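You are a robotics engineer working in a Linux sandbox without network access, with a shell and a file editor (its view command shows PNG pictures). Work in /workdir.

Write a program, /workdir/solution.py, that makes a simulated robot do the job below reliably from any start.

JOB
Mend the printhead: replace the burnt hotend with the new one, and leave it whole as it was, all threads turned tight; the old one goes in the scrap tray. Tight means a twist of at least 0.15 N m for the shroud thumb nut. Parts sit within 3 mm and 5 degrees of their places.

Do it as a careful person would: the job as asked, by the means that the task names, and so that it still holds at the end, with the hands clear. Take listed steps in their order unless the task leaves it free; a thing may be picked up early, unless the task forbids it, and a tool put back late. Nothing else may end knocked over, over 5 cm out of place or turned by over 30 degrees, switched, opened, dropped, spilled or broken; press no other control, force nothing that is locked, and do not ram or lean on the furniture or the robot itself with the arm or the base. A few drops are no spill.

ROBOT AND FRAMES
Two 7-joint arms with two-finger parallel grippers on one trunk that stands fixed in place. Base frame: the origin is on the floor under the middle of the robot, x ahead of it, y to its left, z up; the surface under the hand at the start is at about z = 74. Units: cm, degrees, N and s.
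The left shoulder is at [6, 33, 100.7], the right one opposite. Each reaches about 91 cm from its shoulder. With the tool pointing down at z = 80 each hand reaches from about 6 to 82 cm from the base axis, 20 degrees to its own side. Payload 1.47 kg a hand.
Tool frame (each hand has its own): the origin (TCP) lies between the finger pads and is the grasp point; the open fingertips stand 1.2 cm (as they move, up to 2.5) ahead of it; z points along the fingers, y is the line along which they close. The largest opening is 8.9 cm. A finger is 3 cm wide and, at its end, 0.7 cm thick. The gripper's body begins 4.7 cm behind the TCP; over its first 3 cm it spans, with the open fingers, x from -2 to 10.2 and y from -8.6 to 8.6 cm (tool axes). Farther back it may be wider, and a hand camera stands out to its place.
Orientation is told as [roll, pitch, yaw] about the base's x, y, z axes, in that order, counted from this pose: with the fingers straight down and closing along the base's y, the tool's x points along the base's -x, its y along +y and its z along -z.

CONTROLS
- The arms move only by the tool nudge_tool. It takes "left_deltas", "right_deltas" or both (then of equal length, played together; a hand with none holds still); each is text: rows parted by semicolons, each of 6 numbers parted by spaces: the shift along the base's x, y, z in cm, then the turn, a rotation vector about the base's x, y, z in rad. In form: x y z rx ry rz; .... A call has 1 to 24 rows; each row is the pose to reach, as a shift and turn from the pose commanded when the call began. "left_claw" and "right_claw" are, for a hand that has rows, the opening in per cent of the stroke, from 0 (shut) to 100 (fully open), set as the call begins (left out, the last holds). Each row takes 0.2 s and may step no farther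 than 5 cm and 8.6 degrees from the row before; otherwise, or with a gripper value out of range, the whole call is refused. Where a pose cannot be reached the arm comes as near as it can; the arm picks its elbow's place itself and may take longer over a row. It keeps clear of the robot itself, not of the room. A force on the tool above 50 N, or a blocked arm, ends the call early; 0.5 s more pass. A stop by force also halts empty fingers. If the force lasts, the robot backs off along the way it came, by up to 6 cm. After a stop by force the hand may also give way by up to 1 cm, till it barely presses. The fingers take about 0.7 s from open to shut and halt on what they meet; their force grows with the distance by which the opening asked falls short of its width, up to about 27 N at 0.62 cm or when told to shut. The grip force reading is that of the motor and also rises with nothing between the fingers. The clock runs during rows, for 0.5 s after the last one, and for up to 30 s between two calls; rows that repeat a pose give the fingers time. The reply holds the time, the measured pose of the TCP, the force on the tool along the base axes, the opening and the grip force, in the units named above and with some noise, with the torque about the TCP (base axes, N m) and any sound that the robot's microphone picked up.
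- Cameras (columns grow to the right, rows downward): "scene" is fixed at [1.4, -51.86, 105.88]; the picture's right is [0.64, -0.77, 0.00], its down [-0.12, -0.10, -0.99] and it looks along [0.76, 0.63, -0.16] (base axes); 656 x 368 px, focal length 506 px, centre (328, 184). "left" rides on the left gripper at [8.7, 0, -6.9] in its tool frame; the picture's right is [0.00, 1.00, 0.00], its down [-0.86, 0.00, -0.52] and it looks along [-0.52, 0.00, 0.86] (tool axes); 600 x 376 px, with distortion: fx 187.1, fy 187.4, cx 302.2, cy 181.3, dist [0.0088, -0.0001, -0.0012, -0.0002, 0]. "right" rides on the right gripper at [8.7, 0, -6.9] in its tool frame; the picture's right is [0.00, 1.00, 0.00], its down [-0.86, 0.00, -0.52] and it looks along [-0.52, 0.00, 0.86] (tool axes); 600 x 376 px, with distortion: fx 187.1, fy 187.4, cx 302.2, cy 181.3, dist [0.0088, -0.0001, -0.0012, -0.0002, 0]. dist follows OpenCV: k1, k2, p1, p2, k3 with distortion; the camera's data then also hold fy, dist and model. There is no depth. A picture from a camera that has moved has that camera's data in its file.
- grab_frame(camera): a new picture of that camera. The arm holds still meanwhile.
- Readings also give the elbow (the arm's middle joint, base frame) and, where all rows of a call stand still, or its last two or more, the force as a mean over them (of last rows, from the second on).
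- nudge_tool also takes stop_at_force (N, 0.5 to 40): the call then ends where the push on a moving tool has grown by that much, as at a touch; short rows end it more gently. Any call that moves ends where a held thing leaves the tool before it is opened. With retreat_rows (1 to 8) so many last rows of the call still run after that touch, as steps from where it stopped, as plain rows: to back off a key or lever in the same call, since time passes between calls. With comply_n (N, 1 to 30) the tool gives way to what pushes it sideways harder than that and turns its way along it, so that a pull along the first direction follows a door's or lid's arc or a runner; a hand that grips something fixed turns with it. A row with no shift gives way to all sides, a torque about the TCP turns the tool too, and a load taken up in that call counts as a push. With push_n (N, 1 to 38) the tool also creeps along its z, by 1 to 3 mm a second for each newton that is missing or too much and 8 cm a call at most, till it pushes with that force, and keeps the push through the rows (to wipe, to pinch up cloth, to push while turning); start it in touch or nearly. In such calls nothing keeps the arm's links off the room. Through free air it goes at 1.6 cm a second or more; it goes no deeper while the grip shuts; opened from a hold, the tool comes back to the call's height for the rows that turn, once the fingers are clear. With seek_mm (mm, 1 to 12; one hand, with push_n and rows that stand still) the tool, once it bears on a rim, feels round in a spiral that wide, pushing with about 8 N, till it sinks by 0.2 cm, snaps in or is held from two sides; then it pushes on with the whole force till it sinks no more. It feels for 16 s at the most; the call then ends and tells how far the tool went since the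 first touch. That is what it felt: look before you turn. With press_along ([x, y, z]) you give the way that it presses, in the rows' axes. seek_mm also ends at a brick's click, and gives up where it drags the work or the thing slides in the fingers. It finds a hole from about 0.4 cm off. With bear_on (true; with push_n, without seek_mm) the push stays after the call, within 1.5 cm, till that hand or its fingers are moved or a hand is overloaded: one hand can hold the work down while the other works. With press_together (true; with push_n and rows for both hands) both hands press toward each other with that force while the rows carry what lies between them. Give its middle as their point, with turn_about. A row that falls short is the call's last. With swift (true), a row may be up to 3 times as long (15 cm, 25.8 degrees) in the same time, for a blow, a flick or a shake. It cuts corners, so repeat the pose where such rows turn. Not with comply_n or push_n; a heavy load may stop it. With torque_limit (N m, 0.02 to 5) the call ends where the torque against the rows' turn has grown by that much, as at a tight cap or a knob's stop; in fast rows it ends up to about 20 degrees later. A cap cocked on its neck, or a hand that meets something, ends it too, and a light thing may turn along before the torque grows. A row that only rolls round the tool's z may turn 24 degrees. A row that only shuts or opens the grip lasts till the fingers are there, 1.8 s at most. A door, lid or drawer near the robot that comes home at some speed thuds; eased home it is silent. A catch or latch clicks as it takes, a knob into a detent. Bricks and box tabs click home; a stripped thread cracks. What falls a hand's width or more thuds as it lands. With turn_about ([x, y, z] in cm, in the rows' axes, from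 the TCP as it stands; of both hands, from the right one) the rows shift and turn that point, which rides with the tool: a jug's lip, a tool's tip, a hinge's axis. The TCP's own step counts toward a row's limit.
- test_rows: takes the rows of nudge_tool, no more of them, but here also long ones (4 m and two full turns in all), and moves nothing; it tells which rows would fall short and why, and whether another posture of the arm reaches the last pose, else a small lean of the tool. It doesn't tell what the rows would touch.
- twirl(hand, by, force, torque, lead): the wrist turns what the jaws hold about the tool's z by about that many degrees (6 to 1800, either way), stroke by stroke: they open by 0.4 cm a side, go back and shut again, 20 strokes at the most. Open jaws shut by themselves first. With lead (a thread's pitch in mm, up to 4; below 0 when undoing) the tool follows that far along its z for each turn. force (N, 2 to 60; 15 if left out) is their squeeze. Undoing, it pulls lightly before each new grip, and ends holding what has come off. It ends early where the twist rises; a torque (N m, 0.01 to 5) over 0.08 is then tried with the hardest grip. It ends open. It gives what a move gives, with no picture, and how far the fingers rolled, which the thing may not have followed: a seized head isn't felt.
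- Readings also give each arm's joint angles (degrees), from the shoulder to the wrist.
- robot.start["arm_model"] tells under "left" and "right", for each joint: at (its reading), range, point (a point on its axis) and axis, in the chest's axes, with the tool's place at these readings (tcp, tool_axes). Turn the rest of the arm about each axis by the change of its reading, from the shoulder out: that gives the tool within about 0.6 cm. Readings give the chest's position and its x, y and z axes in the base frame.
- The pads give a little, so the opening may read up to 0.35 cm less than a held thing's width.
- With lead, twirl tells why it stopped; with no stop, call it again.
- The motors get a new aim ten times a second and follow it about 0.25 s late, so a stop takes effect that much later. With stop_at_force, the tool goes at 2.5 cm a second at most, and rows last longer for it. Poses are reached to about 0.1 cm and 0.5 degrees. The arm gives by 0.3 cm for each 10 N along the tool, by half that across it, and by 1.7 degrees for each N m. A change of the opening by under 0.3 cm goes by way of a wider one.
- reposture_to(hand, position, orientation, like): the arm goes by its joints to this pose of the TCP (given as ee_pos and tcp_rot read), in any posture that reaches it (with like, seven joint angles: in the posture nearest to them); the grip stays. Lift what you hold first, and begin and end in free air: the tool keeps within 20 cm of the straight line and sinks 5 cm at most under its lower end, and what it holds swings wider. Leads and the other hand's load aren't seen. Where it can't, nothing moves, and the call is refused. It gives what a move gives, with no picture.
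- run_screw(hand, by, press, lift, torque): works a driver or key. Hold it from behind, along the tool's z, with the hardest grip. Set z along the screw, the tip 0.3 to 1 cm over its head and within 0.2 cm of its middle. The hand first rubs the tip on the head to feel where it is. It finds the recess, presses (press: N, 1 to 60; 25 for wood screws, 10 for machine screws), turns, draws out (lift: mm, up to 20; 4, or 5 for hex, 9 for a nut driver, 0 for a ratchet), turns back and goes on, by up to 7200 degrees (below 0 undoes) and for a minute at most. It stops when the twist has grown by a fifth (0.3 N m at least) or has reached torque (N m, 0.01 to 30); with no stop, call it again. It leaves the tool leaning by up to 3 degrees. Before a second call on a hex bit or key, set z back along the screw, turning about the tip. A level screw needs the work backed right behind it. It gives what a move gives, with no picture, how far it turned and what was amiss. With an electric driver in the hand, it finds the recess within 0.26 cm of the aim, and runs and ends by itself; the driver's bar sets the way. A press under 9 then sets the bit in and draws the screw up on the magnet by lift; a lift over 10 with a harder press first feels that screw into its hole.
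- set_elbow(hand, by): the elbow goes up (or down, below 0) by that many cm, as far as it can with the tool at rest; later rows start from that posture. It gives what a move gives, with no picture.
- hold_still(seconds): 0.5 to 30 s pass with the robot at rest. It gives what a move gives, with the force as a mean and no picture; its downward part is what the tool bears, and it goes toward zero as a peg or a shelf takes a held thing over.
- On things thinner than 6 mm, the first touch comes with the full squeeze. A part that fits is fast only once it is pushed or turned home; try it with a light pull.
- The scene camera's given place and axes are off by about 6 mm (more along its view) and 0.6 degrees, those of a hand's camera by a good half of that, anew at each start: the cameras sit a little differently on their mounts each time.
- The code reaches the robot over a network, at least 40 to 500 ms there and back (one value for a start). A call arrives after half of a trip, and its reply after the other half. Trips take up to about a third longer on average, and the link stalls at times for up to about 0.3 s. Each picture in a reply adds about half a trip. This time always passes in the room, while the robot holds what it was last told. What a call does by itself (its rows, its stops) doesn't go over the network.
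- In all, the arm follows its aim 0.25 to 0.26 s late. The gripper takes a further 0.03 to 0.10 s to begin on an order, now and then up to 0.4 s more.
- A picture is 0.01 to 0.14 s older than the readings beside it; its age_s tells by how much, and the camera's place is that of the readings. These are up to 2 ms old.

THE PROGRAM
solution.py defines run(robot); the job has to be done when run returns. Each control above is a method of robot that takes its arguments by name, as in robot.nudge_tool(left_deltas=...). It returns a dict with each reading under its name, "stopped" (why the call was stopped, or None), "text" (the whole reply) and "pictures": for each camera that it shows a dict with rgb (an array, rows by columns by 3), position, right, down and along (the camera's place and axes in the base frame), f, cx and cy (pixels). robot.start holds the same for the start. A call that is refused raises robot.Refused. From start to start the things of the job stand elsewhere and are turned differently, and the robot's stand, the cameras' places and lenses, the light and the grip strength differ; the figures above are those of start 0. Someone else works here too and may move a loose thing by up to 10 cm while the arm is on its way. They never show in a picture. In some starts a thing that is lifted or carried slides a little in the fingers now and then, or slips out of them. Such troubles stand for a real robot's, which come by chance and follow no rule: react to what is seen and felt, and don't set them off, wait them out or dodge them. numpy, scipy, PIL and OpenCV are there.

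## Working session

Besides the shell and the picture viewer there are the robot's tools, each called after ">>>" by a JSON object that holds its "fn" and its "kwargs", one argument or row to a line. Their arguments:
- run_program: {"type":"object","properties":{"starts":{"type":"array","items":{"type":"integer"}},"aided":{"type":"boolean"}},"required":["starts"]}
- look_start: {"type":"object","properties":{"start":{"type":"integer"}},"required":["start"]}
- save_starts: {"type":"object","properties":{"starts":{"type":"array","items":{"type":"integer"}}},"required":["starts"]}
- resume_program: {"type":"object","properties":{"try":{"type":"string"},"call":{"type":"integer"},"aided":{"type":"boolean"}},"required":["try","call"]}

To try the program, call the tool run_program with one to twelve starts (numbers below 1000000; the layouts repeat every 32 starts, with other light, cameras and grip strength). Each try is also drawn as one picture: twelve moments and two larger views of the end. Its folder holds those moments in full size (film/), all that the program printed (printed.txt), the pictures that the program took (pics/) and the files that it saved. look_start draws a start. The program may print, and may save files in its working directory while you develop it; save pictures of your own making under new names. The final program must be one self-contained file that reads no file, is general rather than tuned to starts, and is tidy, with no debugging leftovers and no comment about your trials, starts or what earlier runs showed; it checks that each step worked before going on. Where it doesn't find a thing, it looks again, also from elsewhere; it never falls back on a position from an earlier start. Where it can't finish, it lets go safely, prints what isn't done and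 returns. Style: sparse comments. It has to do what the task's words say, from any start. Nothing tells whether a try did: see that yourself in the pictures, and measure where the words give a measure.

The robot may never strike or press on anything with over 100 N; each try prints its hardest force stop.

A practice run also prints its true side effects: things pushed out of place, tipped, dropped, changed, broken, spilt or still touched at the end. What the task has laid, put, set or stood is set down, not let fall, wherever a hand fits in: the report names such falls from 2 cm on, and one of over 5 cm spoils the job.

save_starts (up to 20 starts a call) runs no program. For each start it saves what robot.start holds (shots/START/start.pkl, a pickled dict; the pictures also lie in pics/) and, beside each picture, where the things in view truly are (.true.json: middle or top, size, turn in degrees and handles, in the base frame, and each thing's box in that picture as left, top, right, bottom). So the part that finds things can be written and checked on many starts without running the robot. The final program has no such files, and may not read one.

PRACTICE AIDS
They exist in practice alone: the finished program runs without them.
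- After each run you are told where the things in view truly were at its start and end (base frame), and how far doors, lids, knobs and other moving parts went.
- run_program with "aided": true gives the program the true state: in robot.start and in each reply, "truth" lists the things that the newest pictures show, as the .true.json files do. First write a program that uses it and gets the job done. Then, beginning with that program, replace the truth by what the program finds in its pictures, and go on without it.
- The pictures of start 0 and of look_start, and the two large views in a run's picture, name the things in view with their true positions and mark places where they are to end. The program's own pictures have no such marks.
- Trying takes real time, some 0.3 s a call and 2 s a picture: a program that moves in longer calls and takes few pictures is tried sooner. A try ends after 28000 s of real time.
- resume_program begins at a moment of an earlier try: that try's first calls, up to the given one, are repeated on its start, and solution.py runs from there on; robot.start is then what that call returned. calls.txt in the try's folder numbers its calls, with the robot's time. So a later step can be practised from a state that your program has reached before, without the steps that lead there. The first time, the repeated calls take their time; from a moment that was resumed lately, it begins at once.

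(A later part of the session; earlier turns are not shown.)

```bash
cd /workdir && cat src/d_hand.py src/e_scene.py
```

```text
# ---------------------------------------------------------------- hands

@lru_cache
def gripper_points(width):
    tip, half = fingertip_reach(width), width / 2
    finger = np.vstack([filled((-1.5, 1.5), (half, half + 0.7), (tip - 1.8, tip)),
                        filled((-1.5, 1.5), (half, half + 1.4), (tip - 4.2, tip - 1.8), 1.2),
                        filled((-1.9, 1.9), (half, half + 2.6), (-4.7, tip - 4.2), 1.5)])
    return np.vstack([finger, finger * [1, -1, 1],
                      filled((-2, 2), (-8.6, 8.6), (-7.7, -4.7), 2.1),
                      filled((2, 10.3), (-2.4, 2.4), (-7.7, -5.2), 2.6),
                      filled((-4.5, 11.6), (-4.5, 4.5), (-12, -8), 4.6),
                      box((-4.5, 4.5), (-4.5, 4.5), (-29, -23, -17))])


def yaw_and_tilt(axes):
    turned = axes @ TOOL_DOWN
    yaw = np.degrees(np.arctan2(turned[1, 0] - turned[0, 1], turned[0, 0] + turned[1, 1]))
    return yaw, Rotation.from_matrix(turn("z", -yaw) @ turned).as_rotvec()


class Hand:
    def __init__(self, robot, name, readings):
        self.robot, self.name, self.readings = robot, name, readings
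        self.side = 1 if name == "left" else -1
        self.shoulder = np.array([6, 33 * self.side, 100.7])
        self.home = Pose(np.array([36, 30 * self.side, 100.0]), tool_axes(30 * self.side))
        self.mount = np.zeros(6)
        self.part = None
        self.hold = None

    def read(self, key):
        return np.array(self.readings[f"{self.name}_{key}"], float)

    @property
    def pose(self):
        return Pose(self.read("ee_pos"), turn("xyz", self.read("tcp_rot")) @ TOOL_DOWN)

    @property
    def width(self):
        return float(self.read("gripper_width"))

    def wrist_angle(self, pose):
        """Roughly what the last joint would read at a pose."""
        return wrap(self.side * (yaw_and_tilt(pose.R)[0] - 1.3 * heading(pose.p - self.shoulder)) - 196)

    def wrist_travel(self, pose):
        return self.wrist_angle(pose) - self.read("joint angles")[6]

    def stretch(self, pose):
        """How far the wrist would be from the shoulder at a pose."""
        along, across = pose.R[:, 2], pose.p - self.shoulder
        depth = across @ along
        return np.hypot(depth - 24.7, np.linalg.norm(across - depth * along) - 7.6)

    def reaches(self, pose):
        along = pose.R[:, 2]
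        natural = along[2] < -0.75 or abs(wrap(heading(along) - heading(pose.p - self.shoulder))) < 35
        return natural and 25 < self.stretch(pose) < 64.2 and abs(self.wrist_angle(pose)) < 168

    def outline(self, opening=0.0):
        """Points on the hand and what it holds, in the tool's frame."""
        points = gripper_points(round(max(self.width, opening), 1))
        return np.vstack([points, self.hold.apply(self.part.shape.points)]) if self.part else points

    def look(self):
        return View(self.robot.grab_frame(camera=self.name)["pictures"][self.name], self.mount, self.width)

    def call(self, control, **arguments):
        reply = getattr(self.robot, control)(**arguments)
        self.readings.update(reply)
        if self.part and (self.width < 0.9 or "left the tool" in (reply["stopped"] or "")):
            part, self.part = self.part, None
            part.lose(self.pose.times(self.hold))
            raise Trouble(f"the {part.name} slipped out of the fingers")
        return reply

    def rows(self, rows, opening=None, **options):
        """Plays rows; returns why they were stopped, if they were."""
        options[f"{self.name}_deltas"] = ";".join(" ".join(f"{value:.4f}" for value in row) for row in rows)
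        if opening is not None:
            options[f"{self.name}_claw"] = min(100.0, 100 * opening / 8.85)
        return self.call("nudge_tool", **options)["stopped"]

    def line(self, start, end, step):
        """Poses from start to end that turn the way the wrist has room for."""
        (yaw, tilt), (end_yaw, end_tilt) = yaw_and_tilt(start.R), yaw_and_tilt(end.R)
        swing = wrap(end_yaw - yaw)
        if abs(swing) > 25 or flat_distance(start.p, end.p) > 6:
            expected = self.side * self.wrist_travel(end)
            swing = expected + wrap(swing - expected)
        degrees = abs(swing) + np.degrees(np.linalg.norm(end_tilt - tilt))
        count = int(max(np.linalg.norm(end.p - start.p) / step, degrees / 8)) + 1
        return [Pose(start.p + f * (end.p - start.p),
                     turn("z", yaw + f * swing) @ Rotation.from_rotvec(tilt + f * (end_tilt - tilt)).as_matrix() @ TOOL_DOWN)
                for f in np.arange(1, count + 1) / count]

    def follow(self, path, opening=None):
        path = path + path[-1:]
        for first in range(0, len(path), 20):
            start = self.pose
            poses = self.line(start, path[first], 4.5) + path[first + 1:first + 20]
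            if len(poses) > 24:
                raise Trouble(f"the {self.name} hand does not get to its place")
            stopped = self.rows([offset(start, pose) for pose in poses], opening)
            if stopped and "force" in stopped:
                raise Trouble(f"the {self.name} hand met something")

    def move(self, target, opening=None, step=1.2):
        self.follow(self.line(self.pose, target, step), opening)

    def rise(self, by, opening=None):
        self.move(self.pose.shifted(UP * by), opening)

    def settle(self, target, within=0.05):
        """Trims away what friction in the joints leaves of an error."""
        for _ in range(4):
            error = offset(self.pose, target)
            if np.linalg.norm(error[:2]) < within and abs(error[2]) < 0.12 and np.linalg.norm(error[3:]) < within / 6:
                return
            self.rows([error * (1 if np.linalg.norm(error[:3]) > 0.25 else 0.65)])
        if np.linalg.norm(offset(self.pose, target)[:3]) > 0.4:
            raise Trouble(f"the {self.name} hand does not get to its place")

    def feel(self, shift, force, step=0.15):
        """Creeps along a shift; tells whether it touched something."""
        count = int(np.linalg.norm(shift) / step) + 1
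        row = np.r_[shift, 0, 0, 0] / count
        for first in range(0, count, 24):
            if self.rows(np.outer(np.arange(1, min(24, count - first) + 1), row), stop_at_force=force):
                return True
        return False

    def set_fingers(self, opening):
        self.rows(np.zeros((2, 6)), opening)

    def let_go(self, opening):
        part, self.part = self.part, None
        if part:
            part.pose = self.pose.times(self.hold)
        self.set_fingers(opening)

    def twirl(self, degrees, **options):
        reply = self.call("twirl", hand=self.name, by=degrees, lead=np.sign(degrees) * THREAD_PITCH_MM, **options)
        return abs(reply.get("fingers rolled", 0)), reply["stopped"] or ""


def offset(start, end):
    return np.r_[end.p - start.p, Rotation.from_matrix(end.R @ start.R.T).as_rotvec()]


# ---------------------------------------------------------------- the bench and what is on it

Grip = namedtuple("Grip", "pose width rest lean offset")


def make_grips(rests, middle=0.0, flips=(0,)):
    """Poses of the tool in a part's frame, closing along the part's y.

    rests: for each way of lying, the width to grip, the level for the fingertips and the least for their corners.
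    """
    grips = []
    for (rest, (width, level, least)), flip in product(rests.items(), flips):
        for lean, aside in [(0, 0), (14, 0), (-14, 0), (25, 0), (-25, 0), (0, 0.9), (0, -0.9)]:
            tips = turn("y", rest) @ [middle + aside, 0, max(level, least + 1.5 * abs(np.sin(np.radians(lean))))]
            axes = tool_axes(0, rest + lean) @ turn("z", flip)
            grips.append(Grip(Pose(tips - fingertip_reach(width) * axes[:, 2], axes), width, rest, lean, aside))
    return grips


class Part:
    """A loose thing. Its first grip is the one that it is seated with."""

    def __init__(self, name, shape, grips=(), turns=(np.eye(3),), mark=None, tipping=0):
        self.name, self.shape, self.grips, self.turns = name, shape, grips, turns
        self.mark, self.tipping = mark, tipping
        self.pose = None
        self.seat = None
        self.seated = False
        self.missing = False
        self.failed = []

    def lose(self, last_seen):
        self.pose, self.seated, self.missing = last_seen, False, True

    def find_at(self, pose):
        """An upright shroud looks the same either way round: it is taken to have turned the least."""
        if self.shape is SHROUD and pose.R[2, 2] > 0.7 and pose.R[:, 0] @ self.pose.R[:, 0] < 0:
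            pose = Pose(pose.p, pose.R @ turn("z", 180))
        self.pose, self.missing = pose, False

    def alike(self, pose):
        """The poses that it may be taken to have: by its symmetry, or since the fingers will turn it so."""
        return [Pose(pose.p, pose.R @ axes) for axes in self.turns]

    def by_mark(self, view, pose):
        """An upright pose, made exact by the round mark on the part's top; None if that is not seen."""
        if self.mark is None or pose.R[2, 2] < 0.97:
            return None
        kind, height = self.mark
        mark = pose.apply([0, 0, height])
        pixel = view.disc(mark, kind)
        return None if pixel is None else pose.shifted(view.on_plane(pixel, mark[2]) - mark)


def make_hotend(name, shape):
    return Part(name, shape, make_grips({0: (2.2, -0.26, -0.8)}, -0.6, (0, 180)), [turn("x", a) for a in (0, 13, -13)])


def make_nut():
    rests = {0: (2.2, -0.31, -0.55), 90: (2.2, -0.35, -0.75), -90: (2.2, -0.35, -0.75), 180: (2.2, -0.4, -0.58)}
    return Part("thumb nut", NUT, make_grips(rests), [turn("z", a) for a in range(0, 360, 30)], ("insert", 0.85), 50)


def make_shroud():
    rests = {0: (4.0, 0.55, 0.55), 90: (4.6, 1.15, 0.8), 180: (4.6, 0.2, 0.0)}
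    return Part("fan shroud", SHROUD, make_grips(rests, flips=(0, 180)), mark=("hub", 1.34), tipping=62)


HEAD_BOXES = [((-4.4, -7.5, -2), (5.5, 7.5, 0.35)), ((0, -7, 0), (2.2, 7, 2.1)), ((-1.9, -5.9, 2.1), (4.3, 5.9, 2.65)),
              ((-1.4, -1.45, 2.5), (1.4, 1.45, 3.3)), ((1.4, -1.45, 2.5), (2.1, 1.45, 4.3))]
HEAD_BOXES += [((-r, y - r, 2.5), (r, y + r, top)) for y in (STUD_SPAN, -STUD_SPAN) for r, top in ((0.5, 5.2), (0.2, STUD_TOP))]
TRAY_BOXES = [((-6.5, -5, -3), (6.5, 5, TRAY_FLOOR - 1.4))]
TRAY_BOXES += [((x - 0.4, -5, -3), (x + 0.4, 5, 1.4)) for x in (-6.2, 6.2)]
TRAY_BOXES += [((-6.5, y - 0.4, -3), (6.5, y + 0.4, 1.4)) for y in (-4.7, 4.7)]


def box_distance(points, pose, low, high):
    local = pose.local(points)
    beyond = np.maximum(np.subtract(low, local), local - high)
    return np.linalg.norm(np.maximum(beyond, 0), axis=-1) + np.minimum(beyond.max(-1), 0)


class Scene:
    def __init__(self):
        self.head = None
        self.card = None
        self.card_width = 0.0
        self.open_spots = np.zeros((0, 3))
        self.side = 1
        self.burnt = make_hotend("burnt hotend", BURNT_HOTEND)
        self.new = make_hotend("new hotend", NEW_HOTEND)
        self.shroud = make_shroud()
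        self.nuts = [make_nut(), make_nut()]
        self.tray = Part("scrap tray", TRAY)
        self.parts = [self.burnt, self.new, self.shroud, *self.nuts]

    def place_head(self, head):
        """Sets the printhead's frame, and with it the seats of its parts."""
        self.head = head
        seats = [(0, HOTEND_AXIS, 0), (0, HOTEND_AXIS, 0), (0, EAR_TOP - 0.4, 0),
                 (STUD_SPAN, EAR_TOP + 0.85, 90), (-STUD_SPAN, EAR_TOP + 0.85, 90)]
        for part, (y, z, yaw) in zip(self.parts, seats):
            part.seat = Pose(head.apply([0, y, z]), head.R @ turn("z", yaw * self.side))
            if part is not self.new:
                part.pose, part.seated = part.seat, True

    def obstacles(self, without=None):
        card = Pose(self.card.p, self.card.R @ turn("y", CARD_LEAN))
        boxes = [(card, (0, -self.card_width / 2 - 1, -3), (8, self.card_width / 2 + 1, 31))]
        boxes += [(self.head, *limits) for limits in HEAD_BOXES]
        for part in self.parts + [self.tray]:
            if part is not without and part.pose is not None and not part.missing:
                boxes += [(part.pose, *limits) for limits in (TRAY_BOXES if part is self.tray else part.shape.boxes)]
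        return boxes

    def clearance(self, points, without=None):
        return np.min([box_distance(points, *solid) for solid in self.obstacles(without)], axis=0)

    def room(self, points, without=None):
        """How near any of the points comes to anything but the bench."""
        middle = points.mean(0)
        radius = np.linalg.norm(points - middle, axis=1).max() + 3
        near = [solid for solid in self.obstacles(without) if box_distance(middle, *solid) < radius]
        return min([3.0] + [box_distance(points, *solid).min() for solid in near])

    def at_head(self, part, pose=None):
        """Whether a part may be lying on the printhead or against it."""
        pose = pose or part.pose
        return box_distance(pose.apply(part.shape.corners), self.head, (-4.4, -7.5, -2), (5.5, 7.5, 12)).min() < 0.4

    def on_card(self, point):
        x, y, _ = self.card.local(point)
        return x > -0.3 and abs(y) < self.card_width / 2 + 3

    def in_tray(self, point, margin=0.0):
        return self.tray.pose is not None and (abs(self.tray.pose.local(point)[..., :2]) < np.add((6.2, 4.7), margin)).all(-1)

    def find_head(self, views):
        """The printhead shows as two green nuts with the orange shroud between them; the card's pictures lie farther."""
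        nuts = []
        for first, second in combinations(views, 2):
            for (a, _), (b, _) in product(first.blobs("green", 25), second.blobs("green", 25)):
                point, miss = triangulate([(first, a), (second, b)])
                if miss < 0.9 and abs(point[2] - BENCH - EAR_TOP - 1) < 1.8:
                    nuts.append(point)
        heads = []
        for a, b in permutations(nuts, 2):
            head = Pose(np.r_[(a + b)[:2] / 2, BENCH], turn("z", heading(a - b) - 90))
            plate = head.apply(filled((-2.3, 2.3), (-3.5, 3.5), (EAR_TOP, EAR_TOP), 0.3))
            orange = np.mean([view.sample(view.masks["orange"], plate).mean() for view in views])
            if a[1] > b[1] and abs(np.linalg.norm(a - b) - 2 * STUD_SPAN) < 1.2 and orange > 0.12:
                heads.append(head)
        if heads:
            self.place_head(min(heads, key=lambda head: head.p[0]))
        return bool(heads)

    def find_card(self, views):
        """The card's foot is the long line behind the printhead where the bench turns white."""
        plane = self.head.p + grid(np.arange(2, 30, 0.2), np.arange(-45, 45, 0.5), [0.0])[:, :, 0]
        edge = []
        for view in views:
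            white, bench = (view.sample(view.masks[colour], plane) > 0.5 for colour in ("white", "bench"))
            begins = bench[:-8] & bench[1:-7] & ~white[2:-6] & white[5:-3] & white[8:] & (white[3:-5] | ~bench[3:-5])
            edge += [plane[column.argmax() + 3, j] for j, column in enumerate(begins.T) if column.any()]
        lines = []
        for yaw in np.arange(-25, 25.1, 1.0):
            local = Pose(self.head.p, turn("z", yaw)).local(np.reshape(edge, (-1, 3)))
            for distance in np.arange(3, 18, 0.3):
                along = local[abs(local[:, 0] - distance) < 0.5, 1]
                lines.append((len(along), yaw, distance, along))
        count, yaw, distance, along = max(lines, key=lambda line: line[0])
        if count < 30:
            return False
        along = max((along[(along >= end) & (along < end + CARD_WIDTH + 1)] for end in along), key=len)
        low, high = along.min(), along.max()
        frame = Pose(self.head.p, turn("z", yaw))
        self.card = Pose(frame.apply([distance, (low + high) / 2, 0]), frame.R)
        self.card_width = max(high - low, 2 * CARD_WIDTH - (high - low))
        return True

    def find_open_spots(self, views):
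        """Places before the printhead with bare bench all round."""
        plane = self.head.p + grid(np.arange(-22, 12, 0.5), np.arange(-36, 30, 0.5), [0.0])[:, :, 0]
        bare = np.max([view.sample(view.masks["bench"] * (view.masks["light"] < 0.45), plane) for view in views], 0)
        inner = cv2.erode((bare > 0.5).astype(np.uint8), np.ones((13, 13)), borderValue=0)
        self.open_spots = plane[::3, ::3][inner[::3, ::3] > 0]
        return len(self.open_spots) > 50

    def sightings(self, part, view):
        """Places on the bench's level behind patches of the part's colour, the likeliest first."""
        others = [other for other in self.parts if other is not part and other.shape is part.shape and not other.missing]
        points = []
        for pixel, area in view.blobs(part.shape.colours[-1], 20):
            point = view.on_plane(pixel, BENCH + 1.1)
            size = area * (np.linalg.norm(point - view.camera().p) / view.focal[0]) ** 2 / part.shape.area
            taken = any(np.linalg.norm(view.project(other.pose.p) - pixel) < np.sqrt(area) for other in others)
            if 0.08 < size < 9 and not taken and not self.on_card(point) and flat_distance(point, self.head.p) < 45:
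                far = 0 if part.pose is None else flat_distance(point, part.pose.p)
                points.append((far / 10 + abs(np.log(size / 0.9)), pixel, point))
        return [(pixel, point) for _, pixel, point in sorted(points, key=lambda item: item[0])[:4]]

    def match(self, part, views, point, rest):
        """The part's best pose near a point, lying flat in a given way, and its score."""
        floor = TRAY_FLOOR if part is not self.tray and self.in_tray(point) else 0
        starts = [part.shape.lying(point, yaw, rest).shifted(UP * floor) for yaw in range(0, 360, 45)]
        rough = [fit(part.shape, views, start, (1.5, 1.5, 0, 0, 0, 25), blurs=(3,)) for start in starts]
        return fit(part.shape, views, max(rough, key=lambda result: result[1])[0], (1, 1, 0, 0, 0, 15))

    def search(self, part, views):
        """The pose of an upright part in any one of some views, or None."""
        found = []
        for view in views:
            for _, point in self.sightings(part, view):
                pose, score = self.match(part, [view], point, 0)
                shown = view.sample(view.masks["clear"], pose.apply(part.shape.points)).mean()
                if score > 0.55:
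                    found.append((score + 0.5 * shown, pose))
        return max(found, key=lambda item: item[0])[1] if found else None

    def dark_things(self):
        """Corners of the solids that are as dark as the burnt hotend."""
        solids = [self.head.apply(box(*zip(low, high)).clip((-9, -9, 0), None)) for low, high in HEAD_BOXES]
        return solids + ([] if self.shroud.missing else [self.shroud.pose.apply(SHROUD.pieces[-1][1])])

    def find_fins(self, views):
        """On the printhead the burnt hotend shows only by the stripes of its fins: their strength, and its pose."""
        found = []
        for height in np.arange(1.8, 8.1, 0.25):
            plane = self.head.p + grid(np.arange(-9, 9, 0.08), np.arange(-12, 12, 0.08), [height])[:, :, 0]
            field = cv2.GaussianBlur(np.mean([view.stripes(plane) for view in views], 0), (0, 0), 5)
            strength = np.linalg.norm(field, axis=2)
            at = np.unravel_index(strength.argmax(), strength.shape)
            found.append((strength[at], Pose(plane[at] - UP * 0.6, turn("z", heading(field[at]) / 2))))
        return max(found, key=lambda item: item[0])

    def recognise(self, part, views, point):
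        """The pose of a part that may lie in any way, from views of it from several sides; or None."""
        sights = []
        for view in views:
            pixels = [pixel for pixel, _ in self.sightings(part, view)]
            if pixels:
                sights.append((view, min(pixels, key=lambda pixel: np.linalg.norm(pixel - view.project(point)))))
        if len(sights) < 2:
            return None
        point = triangulate(sights)[0]
        found = []
        for rest in part.shape.rests:
            if point[2] < BENCH + 3.2:
                found.append(self.match(part, views, point, rest))
            if self.at_head(part, Pose(point, np.eye(3))) or self.in_tray(point, 2):
                starts = [Pose(point, part.shape.lying(point, yaw, rest).R) for yaw in range(0, 360, 45)]
                rough = [fit(part.shape, views, start, (1, 1, 1, 20, 20, 25), blurs=(3,)) for start in starts]
                pose, score = fit(part.shape, views, max(rough, key=lambda result: result[1])[0], (1, 1, 1, 20, 20, 20))
                found.append((pose, score - 0.03))
        ranks = [score + 0.2 * np.mean([part.by_mark(view, pose) is not None for view in views]) for pose, score in found]
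        return found[np.argmax(ranks)][0] if found and max(ranks) > 0.3 else None
```

```bash
cd /workdir && cat src/f_handling.py
```

```text
# ---------------------------------------------------------------- handling

HOVER = 4.5
LOOKOUTS = [(52, 16, 99, 10, -20), (56, 24, 96, 25, -25), (45, 13, 102, 10, -10)]
Pick = namedtuple("Pick", "cost hand pose grip opening")


def opening_for(grip):
    return min(grip.width + 2.0, 1.4 * max(grip.width, 3.0))


class Handling:
    """Finding, picking up, carrying and setting down."""

    def __init__(self, robot):
        readings = dict(robot.start)
        self.hands = [Hand(robot, name, readings) for name in ("left", "right")]
        self.scene = Scene()

    @property
    def main(self):
        """The hand on the printhead's side; its camera is the calibrated one."""
        return self.hands[0 if self.scene.side > 0 else 1]

    def travel(self, hand, target, opening=None):
        """Goes to a pose over whatever lies between; what is carried stays low."""
        for other in self.hands:
            if other is not hand and np.linalg.norm(other.pose.p - other.home.p) > 3 and target is not hand.home:
                self.travel(other, other.home)
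        start, step = hand.pose, 1.3 if hand.part else 2.5
        if flat_distance(start.p, target.p) < 0.8 and angle_between(start.R, target.R) < 6:
            return hand.move(target, opening)
        points, line = hand.outline(opening or 0), [start] + hand.line(start, target, step)
        heights = []
        for pose in line:
            height = min(start.p[2], target.p[2]) if hand.part else pose.p[2]
            height = max(height, BENCH + 3.1 - (points @ pose.R[2]).min())
            around = pose.apply(points) - UP * pose.p[2]
            while height < BENCH + 27 and self.scene.room(around + UP * height, hand.part) < 0.9:
                height += 0.4
            heights.append(height)
        heights = np.maximum(heights, np.maximum(heights[1:] + heights[-1:], heights[:1] + heights[:-1]))
        heights = np.minimum(np.maximum.accumulate(heights), np.maximum.accumulate(heights[::-1])[::-1])
        corners = [start] + [pose.shifted(UP * (height - pose.p[2])) for pose, height in zip(line, heights)] + [target]
        path = [pose for a, b in zip(corners, corners[1:]) for pose in hand.line(a, b, step * 1.2)]
        hand.follow(path, opening)

    def lookout(self, hand, number):
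        x, y, z, yaw, pitch = LOOKOUTS[number]
        return Pose(np.array([x, y * hand.side, z], float), tool_axes(yaw * hand.side, pitch))

    def viewpoints(self, point, distances):
        """Up to three poses of the main hand that look down at a point from different sides."""
        hand, chosen = self.main, []
        sight = np.array([-0.45, 0, 0.89])
        for distance, pitch, yaw in product(distances, (0, -22, 22), range(20, 380, 30)):
            axes = tool_axes(yaw * hand.side, pitch)
            tool = Pose(point - axes @ (sight * distance + [8.7, 0, -6.9]), axes)
            fresh = all(axes @ sight @ (other.R @ sight) < 0.8 for other in chosen)
            if fresh and hand.reaches(tool) and self.scene.room(tool.apply(gripper_points(8.85))) > 1.5:
                chosen.append(tool)
        now = hand.read("joint angles")[6]
        return sorted(chosen[:3], key=lambda tool: -np.sign(now) * hand.wrist_angle(tool))

    def look_for(self, hand, part):
        view = hand.look()
        if part is self.scene.burnt:
            view.hide(self.scene.dark_things())
        return view

    def look_from(self, hand, tool, part=None):
        self.travel(hand, tool, 8.85)
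        return self.look_for(hand, part)

    def find(self, part):
        scene, strength, fins = self.scene, 0, None
        if part is scene.burnt and flat_distance(part.pose.p, scene.head.p) < 13:
            tools = self.viewpoints(scene.head.p + UP * 3.5, (16, 22, 29, 38))
            strength, fins = scene.find_fins([self.look_from(self.main, tool) for tool in tools])
            if flat_distance(fins.p, part.seat.p) < 0.5 and abs(fins.p[2] - part.seat.p[2]) < 0.7 and not part.failed:
                fins = part.seat
        pose = fins if strength > 0.1 and scene.at_head(part, fins) else self.look_round(part) or fins
        if pose is None:
            raise GiveUp(f"the {part.name} is nowhere to be seen")
        part.find_at(pose)

    def look_round(self, part):
        """Looks for a part where it was last seen, round the printhead, and from farther off."""
        scene = self.scene
        places = [scene.head.p + UP * 2]
        if part.pose is not None:
            places.insert(0, np.r_[part.pose.p[:2], BENCH + 1])
        posts = [(self.main, tool) for place in places for tool in self.viewpoints(place, (24, 32))]
        posts += [(hand, self.lookout(hand, number)) for number in range(len(LOOKOUTS)) for hand in self.hands]
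        for hand, tool in posts:
            view = self.look_from(hand, tool, part)
            if part is scene.tray:
                poses = [scene.search(part, [view])]
            else:
                poses = (self.examine(part, view, pixel, point) for pixel, point in scene.sightings(part, view)[:2])
            pose = next((pose for pose in poses if pose is not None), None)
            if pose is not None:
                return pose
        return None

    def examine(self, part, view, pixel, point):
        """Looks from all sides at something of the part's colour; returns the part's pose, if that is what it is."""
        for height in (6, 3.5):
            raised = view.on_plane(pixel, BENCH + height)
            if box_distance(raised, self.scene.head, (-3, -6, 0), (4.3, 6, 8)) < 0:
                point = view.on_plane(pixel, BENCH + 4.5)
        views = [self.look_from(self.main, tool, part) for tool in self.viewpoints(point, (17, 22, 29, 38))]
        return self.scene.recognise(part, views, point)

    def check_place(self, hand, part):
        """Looks at a loose part from near by; tells whether it is where it was thought to be."""
        view, before = self.look_for(hand, part), part.pose
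        pose, score = fit(part.shape, [view], before, (0.7, 0.7, 0, 0, 0, 10))
        marked = part.by_mark(view, pose)
        if marked is not None:
            pose = marked
        elif part is self.scene.tray or score < 0.45:
            pose = self.scene.search(part, [view]) if part is self.scene.tray else None
        if pose is None:
            part.lose(before)
            raise Trouble(f"the {part.name} is not where it was")
        part.pose = pose
        return flat_distance(pose.p, before.p) < 1.2

    def room_for(self, hand, part, pose, grip):
        """How much room the open hand has on its way down to a grip; below 0 if it cannot get there."""
        tool = pose.times(grip.pose)
        if tool.R[2, 2] > -0.4 or not hand.reaches(tool) or hand.stretch(tool.shifted(UP * HOVER)) > 64.7:
            return -1
        points = tool.apply(gripper_points(opening_for(grip)))
        if points[:, 2].min() < BENCH + 0.15:
            return -1
        return self.scene.room(np.vstack([points, points + UP * 1.2, points + UP * 2.4]), part)

    def picks(self, part):
        """The ways to take hold of a part where it lies, the best first."""
        picks = []
        for hand, pose, grip in product(self.hands, part.alike(part.pose), part.grips):
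            tool = pose.times(grip.pose)
            tilt = np.degrees(np.arccos(np.clip(-tool.R[2, 2], -1, 1)))
            fitting = hand is self.main and tilt < 5 and not grip.offset if part.seated else tilt < 42
            room = self.room_for(hand, part, pose, grip) if fitting else -1
            if room > -0.5:
                tried = sum(np.linalg.norm(tool.p - other.p) < 0.6 and angle_between(tool.R, other.R) < 12
                            for other in part.failed)
                cost = tilt / 8 + 2 * abs(grip.offset) + 8 * max(0, 0.5 - room) + 4 * tried + (hand is not self.main)
                cost += abs(hand.wrist_angle(tool) + 55) / 250 + max(0, hand.stretch(tool) - 63)
                picks.append(Pick(cost, hand, pose, grip, opening_for(grip) - 2 * max(0, 0.15 - room)))
        return sorted(picks, key=lambda pick: pick.cost)

    def spots(self, part, pose, rest=0):
        """Poses in which a part may be put by, the handiest from a given pose first."""
        scene, spots = self.scene, self.scene.open_spots
        spots = spots[scene.clearance(spots + UP, part) > 3.9]
        spots = spots[[not scene.in_tray(spot, 1) and scene.card.local(spot)[0] < -8 for spot in spots]]
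        yaw = heading(pose.R[:, 1]) - 90
        choices = product(spots, range(-165, 181, 15))
        for spot, swing in sorted(choices, key=lambda c: flat_distance(c[0], pose.p) + abs(c[1]) / 12):
            place = part.shape.lying(spot, yaw + swing, rest)
            if scene.room(place.apply(part.shape.corners), part) > 2.9:
                yield place

    def plan(self, part, goals, suits):
        """A pick and where to take the part: to a goal, or else to a spot from which it can get there."""
        ends = []
        for hand, grip in product(self.hands, part.grips):
            if suits(hand, grip):
                goal = next((goal for goal in goals if self.room_for(hand, part, goal, grip) > 0.35), None)
                if goal is not None:
                    ends.append((hand, grip, goal))
        picks = self.picks(part)
        lies_well = part.seated or not self.scene.at_head(part)
        for pick, (hand, grip, goal) in product(picks if lies_well else (), ends):
            if pick.hand is hand and pick.grip is grip and pick.cost < picks[0].cost + 4.5:
                return pick, goal, True
        for pick in picks[:5] if ends else ():
            onward = [(hand, grip) for hand, grip, _ in ends if abs(grip.rest) == abs(pick.grip.rest)]
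            onward = sorted(onward, key=lambda way: abs(way[1].lean))[:4]
            for spot in self.spots(part, pick.pose, pick.grip.rest):
                if self.room_for(pick.hand, part, spot, pick.grip) > 0.5 and (not onward or any(
                        self.room_for(hand, part, pose, grip) > 0.5
                        for (hand, grip), pose in product(onward, part.alike(spot)) if abs(pose.R[2, 1]) < 0.1)):
                    return pick, spot, False
        part.lose(part.pose)
        raise Trouble(f"there is no way to move the {part.name}")

    def fetch(self, part, goals, suits=lambda hand, grip: grip.rest == 0 and grip.offset == 0):
        """Gets a part into a hand that can take it to one of the goals; returns both."""
        for _ in range(6):
            pick, goal, final = self.plan(part, goals, suits)
            if self.take(part, pick):
                if final:
                    return pick.hand, goal
                self.set_down(pick.hand, goal)
                if pick.grip.rest != 0 or pick.pose.R[2, 2] < 0.95:
                    self.find(part)
                    break
        raise Trouble(f"the {part.name} is not yet in hand")

    def reach_round(self, hand, part, tool, opening):
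        self.travel(hand, tool.shifted(UP * 3), opening)
        hand.settle(tool.shifted(UP * 3), 0.2)
        if hand.feel(tool.p - hand.pose.p, 5, step=0.35):
            self.miss(hand, part, tool, opening)
        hand.settle(tool, 0.07 if part.seated else 0.15)

    def miss(self, hand, part, tool, opening):
        hand.set_fingers(opening)
        hand.rise(HOVER)
        if not part.seated:
            part.failed.append(tool)
            part.lose(part.pose)
        raise Trouble(f"the fingers did not get hold of the {part.name}")

    def take(self, part, pick):
        """Takes hold of a part and lifts it; returns False if it is seen to have moved."""
        _, hand, pose, grip, opening = pick
        turned = part.pose.R.T @ pose.R
        if not self.scene.at_head(part) or part.pose.p[2] < BENCH + 1.6:
            self.travel(hand, pose.times(grip.pose).shifted(UP * HOVER), opening + 1)
            if not self.check_place(hand, part):
                return False
            pose = Pose(part.pose.p, part.pose.R @ turned)
        tool = pose.times(grip.pose)
        self.reach_round(hand, part, tool, opening)
        hand.set_fingers(0)
        if not 0.7 * grip.width < hand.width < grip.width + 0.6:
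            self.miss(hand, part, tool, opening)
        hand.part, hand.hold = part, Pose(hand.pose.local(pose.p) * [1, 0, 1], grip.pose.R.T)
        self.lift(hand)
        return True

    def lift(self, hand):
        """Draws the held part out of its seat, or out from under the printhead's edge."""
        part, scene = hand.part, self.scene
        if scene.at_head(part):
            points = hand.pose.apply(hand.outline())
            points = points[scene.clearance(points, part) > 0.3]

            def snags(aside):
                shifts = [aside / 2 + UP * 0.3] + [aside + UP * height for height in np.arange(0.3, 4, 0.4)]
                return sum((scene.clearance(points + shift, part) < 0.15).sum() for shift in shifts)

            asides = [turn("z", yaw) @ [far, 0, 0] for far in (1.5, 3) for yaw in range(0, 360, 45)]
            aside = min([np.zeros(3)] + ([] if part.seated else asides), key=snags)
            if aside.any():
                hand.feel(UP * 0.3, 12)
                hand.feel(aside, 8, step=0.2)
            if hand.feel(UP * 1.8, 12, step=0.2):
                hand.let_go(hand.width + 1.5)
                hand.rise(HOVER)
                if np.linalg.norm(part.pose.p - part.seat.p) < 0.8:
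                    part.pose, part.seated = part.seat, True
                else:
                    part.lose(part.pose)
                raise Trouble(f"the {part.name} does not come free")
        part.seated, part.failed = False, []

    def set_down(self, hand, goal):
        part = hand.part
        tool = goal.times(hand.hold.inverse())
        self.travel(hand, tool.shifted(UP * 2.6))
        touched = hand.feel(tool.p + UP * 0.9 - hand.pose.p, 3, step=0.3) or hand.feel(-UP * 2.2, 2.5)
        if touched and hand.pose.p[2] > tool.p[2] + 1.4:
            hand.rise(3)
            self.scene.open_spots = self.scene.open_spots[flat_distance(self.scene.open_spots, goal.p) > 4]
            raise Trouble(f"something is in the way of the {part.name}")
        if tool.R[2, 2] > -0.75:
            hand.rise(0.2)
        hand.let_go(hand.width + 1.2)
        part.pose = Pose(np.r_[part.pose.p[:2], goal.p[2]], goal.R)
        hand.rise(HOVER)

    def put_by(self, hand):
        """Sets the held part down on the nearest free spot."""
        part, tool = hand.part, hand.hold.inverse()
        grip = min(part.grips, key=lambda grip: angle_between(grip.pose.R, tool.R) + np.linalg.norm(grip.pose.p - tool.p))
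        spots = self.spots(part, hand.pose.times(hand.hold), grip.rest)
        spots = (spot for spot in spots if abs(hand.wrist_travel(spot.times(tool))) < 190)
        spot = next((spot for spot in spots if self.room_for(hand, part, spot, grip) > 0.5), None)
        if spot is None:
            raise GiveUp(f"there is no room for the {part.name}")
        self.set_down(hand, spot)
        self.check_place(hand, part)

    def take_away(self, part):
        """Moves a part from the printhead to a free spot."""
        while self.scene.at_head(part):
            picks = self.picks(part)
            if not picks:
                part.lose(part.pose)
                raise Trouble(f"there is no way to take hold of the {part.name}")
            seated = part.seated
            if self.take(part, picks[0]):
                self.put_by(picks[0].hand)
                if not seated and part.mark:
                    self.find(part)

    def stand_up(self, part):
        """Tips a part that lies on its side or its top by a quarter turn at a time, till it is upright."""
        for _ in range(6):
            self.take_away(part)
            if part.mark is None or part.pose.R[2, 2] > 0.9:
                return
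            rest = 180 if part.pose.R[2, 2] < -0.6 else 90
            spots = self.spots(part, part.pose, rest - 25 - part.tipping)
            goals = [spot.shifted(UP * 0.6) for spot in islice(spots, 1500)]
            self.set_down(*self.fetch(part, goals, lambda hand, grip: (hand, grip.rest, grip.lean) == (self.main, rest, -25)))
            self.find(part)
        raise Trouble(f"the {part.name} does not stand up")

    def regroup(self):
        """Puts by what is held, and finds what has gone astray."""
        for hand in self.hands:
            if hand.part:
                self.put_by(hand)
        for part in self.scene.parts + [self.scene.tray]:
            if part.missing:
                self.find(part)
```

```bash
cd /workdir && cat src/g_job.py; cat build.py; cat hooks.py; cat x_drop.py; cat lg.sh
```

```text
# ---------------------------------------------------------------- the job

class Job(Handling):
    def survey(self):
        scene, views = self.scene, {hand: [] for hand in self.hands}
        for number in range(len(LOOKOUTS)):
            for hand in sorted(self.hands, key=lambda hand: hand.side * hand.pose.p[1]):
                hand.move(self.lookout(hand, number), 8.85, step=4.0)
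            for hand in self.hands:
                views[hand].append(hand.look())
            every = sum(views.values(), [])
            if scene.find_head(every) and scene.find_card(every) and scene.find_open_spots(every):
                break
        else:
            raise GiveUp("the printhead was not found")
        scene.side = 1 if scene.head.p[1] > -2 else -1
        for part in (scene.tray, scene.new):
            part.pose = scene.search(part, every)
            part.missing = part.pose is None
        self.calibrate()
        scene.find_card(views[self.main])

    def calibrate(self):
        """Finds the printhead and the main camera's true place together, from looks all round."""
        hand, scene, sights = self.main, self.scene, []

        def marks(values):
            head = Pose(values[6:9], turn("z", values[9]))
            return head, head.apply([(0, STUD_SPAN, EAR_TOP + 1.7), (0, -STUD_SPAN, EAR_TOP + 1.7),
                                     (0, 0, EAR_TOP + 0.94 + values[10])])

        def misfit(values):
            places = marks(values)[1]
            errors = [(view.project(places[i], view.camera(values[:6])) - pixel) / 0.3 for view, i, pixel in sights]
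            return np.concatenate(errors + [values[:3] / 0.5, values[3:6] / 0.012, [(values[8] - BENCH) / 0.02],
                                            (values[6:10] - start[6:10]) / 5, values[10:] / 0.04])

        values = start = np.r_[hand.mount, scene.head.p, heading(scene.head.R[:, 0]), 0]
        for back, up, yaw in [(2, 17, 25), (0, 11.5, 25), (0, 11.5, 80), (0, 11.5, 130), (0, 11.5, 190), (0, 11.5, 255)]:
            tool = Pose(scene.head.apply([-back, 0, up]), tool_axes(yaw * hand.side))
            while scene.room(tool.apply(gripper_points(8.85))) < 1.5:
                tool = tool.shifted([-1, 0, 0.5])
            view = self.look_from(hand, tool)
            nuts = [fit(NUT, [view], nut.seat, (1, 1, 0, 0, 0, 0), blurs=(5, 2.5, 0.8))[0] for nut in scene.nuts]
            guesses = [nut.apply([0, 0, 0.85]) for nut in nuts]
            guesses.append(np.mean(guesses, 0) - UP * 0.76)
            for i, guess in enumerate(guesses):
                pixel = view.disc(guess, "hub" if i == 2 else "insert")
                if pixel is not None:
                    sights.append((view, i, pixel))
            result = least_squares(misfit, values, loss="soft_l1", x_scale="jac")
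            values = result.x
            hand.mount[:] = values[:6]
            scene.place_head(marks(values)[0])
        if len(sights) < 10 or np.median(abs(result.fun[:2 * len(sights)])) > 2:
            raise Trouble("the looks at the printhead do not agree")

    def reach_nut(self, nut):
        grip = nut.grips[0]
        self.reach_round(self.main, nut, nut.pose.times(grip.pose), opening_for(grip))

    def take_off_nut(self, nut):
        hand = self.main
        if nut.seated:
            self.reach_nut(nut)
            turned, stopped = 0, ""
            while "come off" not in stopped:
                if turned > 2 * THREAD_DEGREES:
                    hand.rise(HOVER, 4.2)
                    nut.lose(nut.seat)
                    raise Trouble("a thumb nut does not come off")
                rolled, stopped = hand.twirl(-1800, force=40)
                turned += max(rolled, 200)
            hand.part, hand.hold = nut, nut.grips[0].pose.inverse()
            hand.set_fingers(0)
            self.lift(hand)
            self.put_by(hand)
        self.take_away(nut)

    def take_off_shroud(self):
        self.take_away(self.scene.shroud)

    def tray_places(self):
        scene, shape = self.scene, self.scene.burnt.shape
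        offsets = sorted(product((0, -1.3, 1.3, -2.6, 2.6), (0, -1.1, 1.1, -2.1, 2.1)), key=lambda o: np.hypot(*o))
        places = [shape.lying(scene.tray.pose.apply([x, y, 0]), yaw).shifted(UP * TRAY_FLOOR)
                  for x, y in offsets for yaw in range(0, 360, 15)]
        return [place for place in places if scene.in_tray(place.apply(shape.corners), -0.9).all()]

    def scrapped(self):
        scene, pose = self.scene, self.scene.burnt.pose
        return pose.p[2] < BENCH + 2 and scene.in_tray(pose.apply(BURNT_HOTEND.corners), 0.3).all()

    def scrap_old_hotend(self):
        scene, part = self.scene, self.scene.burnt
        if self.scrapped():
            return
        hand, _ = self.fetch(part, self.tray_places())
        grip = part.grips[0]._replace(pose=hand.hold.inverse())
        for looks in range(4):
            places = sorted(self.tray_places(), key=lambda place: abs(hand.wrist_travel(place.times(grip.pose))) // 40)
            goal = next((place for place in places if self.room_for(hand, part, place, grip) > 0.8), None)
            goal = goal or next((place for place in places if self.room_for(hand, part, place, grip) > 0.2), None)
            if goal is None:
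                raise Trouble("the scrap tray is out of this hand's reach")
            tool = goal.times(grip.pose)
            if looks and flat_distance(tool.p, hand.pose.p) < 2.5:
                break
            self.travel(hand, tool.shifted(UP * 3.5))
            self.check_place(hand, scene.tray)
        self.set_down(hand, goal)
        self.check_place(hand, scene.tray)
        self.check_place(hand, part)
        if not self.scrapped():
            raise Trouble("the burnt hotend is not in the tray")

    def seen_hold(self, hand):
        """The held part's pose in the tool's frame, supposing that it has not slid along the fingers."""
        part, tool, view = hand.part, hand.pose, hand.look()
        expected = tool.times(hand.hold)
        if part.mark:
            pose = part.by_mark(view, expected)
        else:
            pose, score = fit(part.shape, [view], expected, (0.5, 0, 0, 0, 0, 0), tool.R)
            pose = pose if score > 0.5 else None
        if pose is None or flat_distance(pose.p, expected.p) > 0.3:
            raise Trouble(f"the {part.name} has shifted in the fingers")
        return tool.inverse().times(pose)

    def bring_over_seat(self, part, above):
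        """Fetches a part and holds it at an offset from its seat; returns the tool's pose with the part home."""
        self.stand_up(part)
        hand, goal = self.fetch(part, [part.seat], lambda hand, grip: hand is self.main and grip[2:] == (0, 0, 0))
        before = hand.hold = self.seen_hold(hand)
        self.travel(hand, goal.times(hand.hold.inverse()).shifted(above))
        hand.hold = self.seen_hold(hand)
        if np.linalg.norm(hand.hold.p - before.p) > 0.18:
            raise Trouble(f"the {part.name} has slid in the fingers")
        tool = goal.times(hand.hold.inverse())
        hand.settle(tool.shifted(above), 0.06)
        return tool

    def sink_onto_studs(self, tool):
        hand = self.main
        hand.feel(UP * (tool.p[2] - hand.pose.p[2] - 0.5), 3, step=0.1)
        if hand.pose.p[2] > tool.p[2] + 0.27:
            hand.rows(np.zeros((5, 6)), push_n=6, seek_mm=3)
        if hand.pose.p[2] > tool.p[2] + 0.27:
            hand.feel(UP * 2, 12, step=0.2)
            raise Trouble(f"the {hand.part.name} does not go onto its stud")

    def leave_in_seat(self, part):
        hand = self.main
        hand.let_go(opening_for(part.grips[0]))
        hand.rise(3)
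        view = hand.look()
        pose, score = fit(part.shape, [view], part.seat, (0.3, 0.3, 0, 0, 0, 3))
        marked = part.by_mark(view, pose)
        pose = marked or pose
        seen = marked is not None or score > 0.5
        if not seen or np.linalg.norm(pose.p - part.seat.p) > 0.27 or angle_between(pose.R, part.seat.R) > 4:
            part.lose(part.pose)
            raise Trouble(f"the {part.name} does not sit right")
        part.pose, part.seated = part.seat, True

    def fit_new_hotend(self):
        hand, part, inward = self.main, self.scene.new, self.scene.head.R[:, 0]
        tool = self.bring_over_seat(part, UP * 1.9 - inward * 0.3)
        # Low enough for the fins to meet the fork, yet with the collar above it; then the neck drops in.
        placed = not hand.feel(UP * (tool.p[2] + 1.12 - hand.pose.p[2]), 3, step=0.1)
        placed = placed and hand.feel(inward * 0.8, 2.5, step=0.04)
        for force in (6, 14) if placed else ():
            hand.feel(UP * (tool.p[2] - hand.pose.p[2] - 0.4), force, step=0.1)
            if hand.pose.p[2] < tool.p[2] + 0.2:
                return self.leave_in_seat(part)
        hand.feel(UP * 2, 15, step=0.2)
        raise Trouble("the new hotend does not go into its cradle")

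    def fit_shroud(self):
        self.sink_onto_studs(self.bring_over_seat(self.scene.shroud, UP * 1.9))
        self.leave_in_seat(self.scene.shroud)

    def nut_gap(self, nut):
        """How far a nut on its stud stands above its seat, or None if it is not seen there."""
        view = self.main.look()
        gaps = np.arange(-0.5, 1.5, 0.01)
        for guess in (0, 0.4, 0.8):
            pixel = view.disc(nut.seat.p + UP * (0.85 + guess), "insert")
            if pixel is not None:
                errors = np.linalg.norm(view.project(nut.seat.p + np.outer(gaps + 0.85, UP)) - pixel, axis=1)
                return gaps[errors.argmin()] if errors.min() < 4 else None
        return None

    def fit_nut(self, nut):
        hand = self.main
        if nut.seated:
            self.reach_nut(nut)
        else:
            tool = self.bring_over_seat(nut, UP * (THREAD_LENGTH + 1.1))
            self.sink_onto_studs(tool.shifted(UP * THREAD_LENGTH))
            hand.part, nut.pose, nut.seated = None, nut.seat, True
        turned, tight = 0, False
        while not tight and turned < THREAD_DEGREES + 600:
            rolled, stopped = hand.twirl(int(np.clip(THREAD_DEGREES + 200 - turned, 200, 1800)), force=20, torque=TIGHT)
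            turned += max(rolled, 50)
            tight = "rose to the torque" in stopped
        for torque in (0.19, 0.17):
            tight = tight or "rose to the torque" in hand.twirl(120, force=40, torque=torque)[1]
        hand.rise(2)
        self.travel(hand, nut.seat.times(nut.grips[0].pose).shifted(UP * 3), 5.2)
        gap = self.nut_gap(nut)
        if gap is None or gap > 0.7:
            nut.lose(nut.seat)
            raise Trouble("a thumb nut is not on its thread")
        nut.pose = nut.seat.shifted(UP * max(gap, 0))
        if gap > 0.2 and tight:
            self.take_off_nut(nut)
            raise Trouble("a thumb nut jammed before it was home")
        if gap > 0.2 or not tight:
            raise Trouble("a thumb nut is not tight yet")

    def attempt(self, step, *arguments):
        for _ in range(12):
            try:
                if self.scene.card is not None:
                    self.regroup()
                return step(*arguments)
            except Trouble as trouble:
                print(f"Trying again: {trouble}.")
        raise GiveUp("the step failed again and again")

    def stand_back(self):
        for hand in self.hands:
            try:
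                if hand.part:
                    self.put_by(hand)
                if self.scene.card is not None:
                    self.travel(hand, hand.home)
            except (Trouble, GiveUp) as trouble:
                print(f"While standing back: {trouble}.")


def run(robot):
    job = Job(robot)
    first, second = job.scene.nuts
    steps = [("find the printhead", job.survey),
             ("take off the first thumb nut", job.take_off_nut, first),
             ("take off the second thumb nut", job.take_off_nut, second),
             ("take off the fan shroud", job.take_off_shroud),
             ("put the burnt hotend in the scrap tray", job.scrap_old_hotend),
             ("fit the new hotend", job.fit_new_hotend),
             ("fit the fan shroud", job.fit_shroud),
             ("fit and tighten the first thumb nut", job.fit_nut, first),
             ("fit and tighten the second thumb nut", job.fit_nut, second)]
    try:
        while steps:
            job.attempt(*steps[0][1:])
            steps.pop(0)
        print("The printhead is mended.")
    except (GiveUp, robot.Refused) as reason:
        print(f"Stopped: {reason}. Not done: {'; '.join(step[0] for step in steps)}.")
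    job.stand_back()
"""build.py final | dev [stop=N] [skip=a,b] [resume=runs/X/stepN.pkl]"""
import sys,glob,pickle,base64
s=''.join(open(f).read() for f in sorted(glob.glob('src/*.py')))
if sys.argv[1]!='final':
    o=dict(a.split('=') for a in sys.argv[2:])
    s+=open('hooks.py').read()+'STOP_AFTER=%s\nSKIP=[%s]\n'%(o.get('stop',99),o.get('skip',''))
    if 'resume' in o:
        b=open(o['resume'],'rb').read();print('resume at call',pickle.loads(b)['n'])
        s+='import base64\nRESUME=_pk.loads(base64.b64decode(%r))\n'%base64.b64encode(b)
    else:s+='RESUME=None\n'
    if 'extra' in o:s+=open(o['extra']).read()
open('solution.py','w').write(s);compile(s,'solution.py','exec');print(len(s.splitlines()),'lines')


# ======== development hooks (never in the final program)
import pickle as _pk, time as _tm, traceback as _tb, functools as _ft
_N=[0];_JOB=[None];_LOGF=[None]
def _log(*a):
    with open('log.txt','a') as f: f.write(' '.join(map(str,a))+'\n')
_print=print
def print(*a):
    _print('[%d]'%_N[0],*a);_log('PRINT',*a)
def _r(a,n=2): return np.round(np.asarray(a,float),n).tolist()
def _ps(P): 
    y,t=yaw_and_tilt(P.R if P.R[2,2]<0 else P.R@TOOL_DOWN);return '%s y%.1f t%s'%(_r(P.p),y,_r(np.degrees(t[:2]),1))
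_call=Hand.call
def _call2(self,control,**k):
    _N[0]+=1
    try: return _call(self,control,**k)
    finally:
        r=self.readings;ex={a:b for a,b in k.items() if not a.endswith('deltas') and a!='hand'}
        n=len(k.get(self.name+'_deltas','').split(';'))
        _log('%4d %6.1f %s %s'%(_N[0],r['time'],self.name[0],control[:5]),n,_ps(self.pose),'w',self.width,'F',_r(r.get(self.name+'_ft_force'),1),'J7',self.read('joint angles')[6],{a.replace('stop_at_','').replace(self.name+'_',''):round(float(b),2) for a,b in ex.items()} or '',r.get('fingers rolled','') if control=='twirl' else '',(r['stopped'] or '')[-150:][:100])
Hand.call=_call2
def _look(self):
    _N[0]+=1
    f=self.robot.grab_frame(camera=self.name);p=f['pictures'][self.name]
    _pk.dump(dict(pic=p,mount=self.mount.copy(),width=self.width,truth=f.get('truth'),tool=tuple(self.pose),hold=self.part and tuple(self.hold)),open('v%04d.pkl'%_N[0],'wb'))
    _log('%4d look'%_N[0],self.name)
    for t in f.get('truth') or []:
        if 'centre' in t and np.linalg.norm(np.array(t['centre'])-self.pose.p)<(9.5 if self.width<8 else 16) and self.pose.p[2]<92:
            _log('        truth',t['name'],t['centre'],t['yaw'],t.get('tilt'),t.get('foot_top_z'),'in tool',_r(self.pose.local(t['centre'])))
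    return View(p,self.mount,self.width)
Hand.look=_look
_fit=fit
def fit(shape,views,start,spread,*a,**k):
    P,s=_fit(shape,views,start,spread,*a,**k)
    if k.get('blurs')==(3,):return P,s
    _log('        fit',shape.colours[0],_ps(P),'moved',_r(P.p-start.p),'score %.2f'%s);return P,s
def _wrap(cls,name,fmt=None):
    f=getattr(cls,name)
    @_ft.wraps(f)
    def g(self,*a,**k):
        t=_tm.process_time();r=f(self,*a,**k);_log('     ==',name,'cpu %.1f'%(_tm.process_time()-t),fmt(self,a,r) if fmt else '');return r
    setattr(cls,name,g)
_wrap(Handling,'plan',lambda s,a,r:(a[0].name,r[0].hand.name,'cost %.1f'%r[0].cost,r[0].grip[2:],'to',_ps(r[1]),r[2]))
_wrap(Job,'seen_hold',lambda s,a,r:_r(r.p))
_wrap(Scene,'recognise',lambda s,a,r:r and (_r(r.p),'x',_r(r.R[:,0]),'z',_r(r.R[:,2])))
_wrap(Scene,'search',lambda s,a,r:r and _ps(r))
_take=Handling.take
def _take2(self,part,pick):
    _log('     == take',part.name,pick.hand.name,pick.grip[2:],'cost %.1f'%pick.cost);return _take(self,part,pick)
Handling.take=_take2
_wrap(Job,'nut_gap',lambda s,a,r:r)
_wrap(Job,'calibrate',lambda s,a,r:(_ps(s.scene.head),_r(s.main.mount,3)))
_wrap(Job,'survey',lambda s,a,r:(_ps(s.scene.card),s.scene.card_width,[p.pose and _ps(p.pose) for p in (s.scene.tray,s.scene.new)]))
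def _state(job):
    sc=job.scene;tp=lambda P:None if P is None else tuple(P);al=sc.parts+[sc.tray]
    return dict(head=tp(sc.head),card=tp(sc.card),cw=sc.card_width,spots=sc.open_spots,main=job.hands.index(job.main),
        parts=[(tp(p.pose),p.seated,p.missing) for p in al],hands=[(h.mount.copy(),h.part and al.index(h.part),tp(h.hold)) for h in job.hands])
def _restore(job,d):
    sc=job.scene;tp=lambda P:None if P is None else Pose(*P);al=sc.parts+[sc.tray]
    sc.place_head(tp(d['head']));sc.card=tp(d['card']);sc.card_width=d['cw'];sc.open_spots=d['spots']
    for p,(a,b,c) in zip(al,d['parts']):p.pose,p.seated,p.missing=tp(a),b,c
    for h,(m,i,H) in zip(job.hands,d['hands']):h.mount[:]=m;h.part=None if i is None else al[i];h.hold=tp(H)
_attempt=Job.attempt;_STEP=[0]
def _attempt2(self,step,*a):
    _STEP[0]+=1
    if RESUME:
        if _STEP[0]<RESUME['step']: return
        if _STEP[0]==RESUME['step']:
            _restore(self,RESUME['state']);_N[0]=RESUME['n']-1;self.main.call('hold_still',seconds=0.5)
    if _STEP[0]>STOP_AFTER or _STEP[0] in SKIP: return
    _log('STEP',_STEP[0],step.__name__,'after call',_N[0],'real %.0f'%(_tm.time()-_T0))
    _pk.dump(dict(step=_STEP[0],n=_N[0],state=_state(self)),open('step%d.pkl'%_STEP[0],'wb'))
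    return _attempt(self,step,*a)
Job.attempt=_attempt2
_T0=_tm.time()
_run=run
def run(robot):
    if 'truth' in robot.start:_pk.dump(robot.start['truth'],open('truth.pkl','wb'))
    try:_run(robot)
    except Exception: _log(_tb.format_exc());raise
    _log('END real %.0f'%(_tm.time()-_T0))
_wrap(Scene,'find_fins',lambda s,a,r:(round(float(r[0]),3),_ps(r[1])))
_RNG=[None];_DROPS={};_follow=Hand.follow;_init=Job.__init__
def _init2(self,robot):
    _init(self,robot);_JOB[0]=self;_RNG[0]=np.random.default_rng(int(abs(robot.start['left_ee_pos'][0])*100+abs(robot.start['right_ee_pos'][1])*1e4)+SEED)
Job.__init__=_init2
SEED=0;PDROP={2:.3,3:.3,4:.6,5:.6,6:.7,7:.6,8:.5,9:.5};MAXD=1
def _follow2(self,path,opening=None):
    rng=_RNG[0];sc=_JOB[0].scene;st=_STEP[0]
    if self.part and len(path)>4 and _DROPS.get(st,0)<MAXD and rng.random()<PDROP.get(st,0):
        w=np.array([3. if sc.at_head(self.part,p.times(self.hold)) else 1. for p in path]);k=rng.choice(len(path),p=w/w.sum())
        _DROPS[st]=_DROPS.get(st,0)+1;_follow(self,path[:k+1],opening);part=self.part
        self.let_go(self.width+1.5);part.lose(part.pose)
        raise Trouble('DROP %s at %s'%(part.name,_r(sc.head.local(part.pose.p),1)))
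    return _follow(self,path,opening)
Hand.follow=_follow2
def _fit_nut(self,nut):
    tool=self.bring_over_seat(nut,UP*(THREAD_LENGTH+1.1));self.sink_onto_studs(tool.shifted(UP*THREAD_LENGTH))
    h=self.main;h.part,nut.pose,nut.seated=None,nut.seat,True;h.twirl(170,force=20,torque=TIGHT);h.rise(3)
_fit_nut.__name__='fit_nut';Job.fit_nut=_fit_nut
#!/bin/bash
# lg.sh run from to [all]
awk -v a=$2 -v b=$3 '{ if ($1 ~ /^[0-9]+$/) n=$1; if (n>=a && n<=b) print }' runs/${1/_/_start}/log.txt | sed -e "s/truth //; s/ nudge//; s/row [0-9]* (.* hand): the force on the tool changed.*/TOUCH/; s/{'claw': [0-9.]*}//; s/shroud thumb //; s/, /,/g; s/        /   /; s/ t\[-\?0\.[0-9],-\?0\.[0-9]\]//g" | cut -c1-170
```

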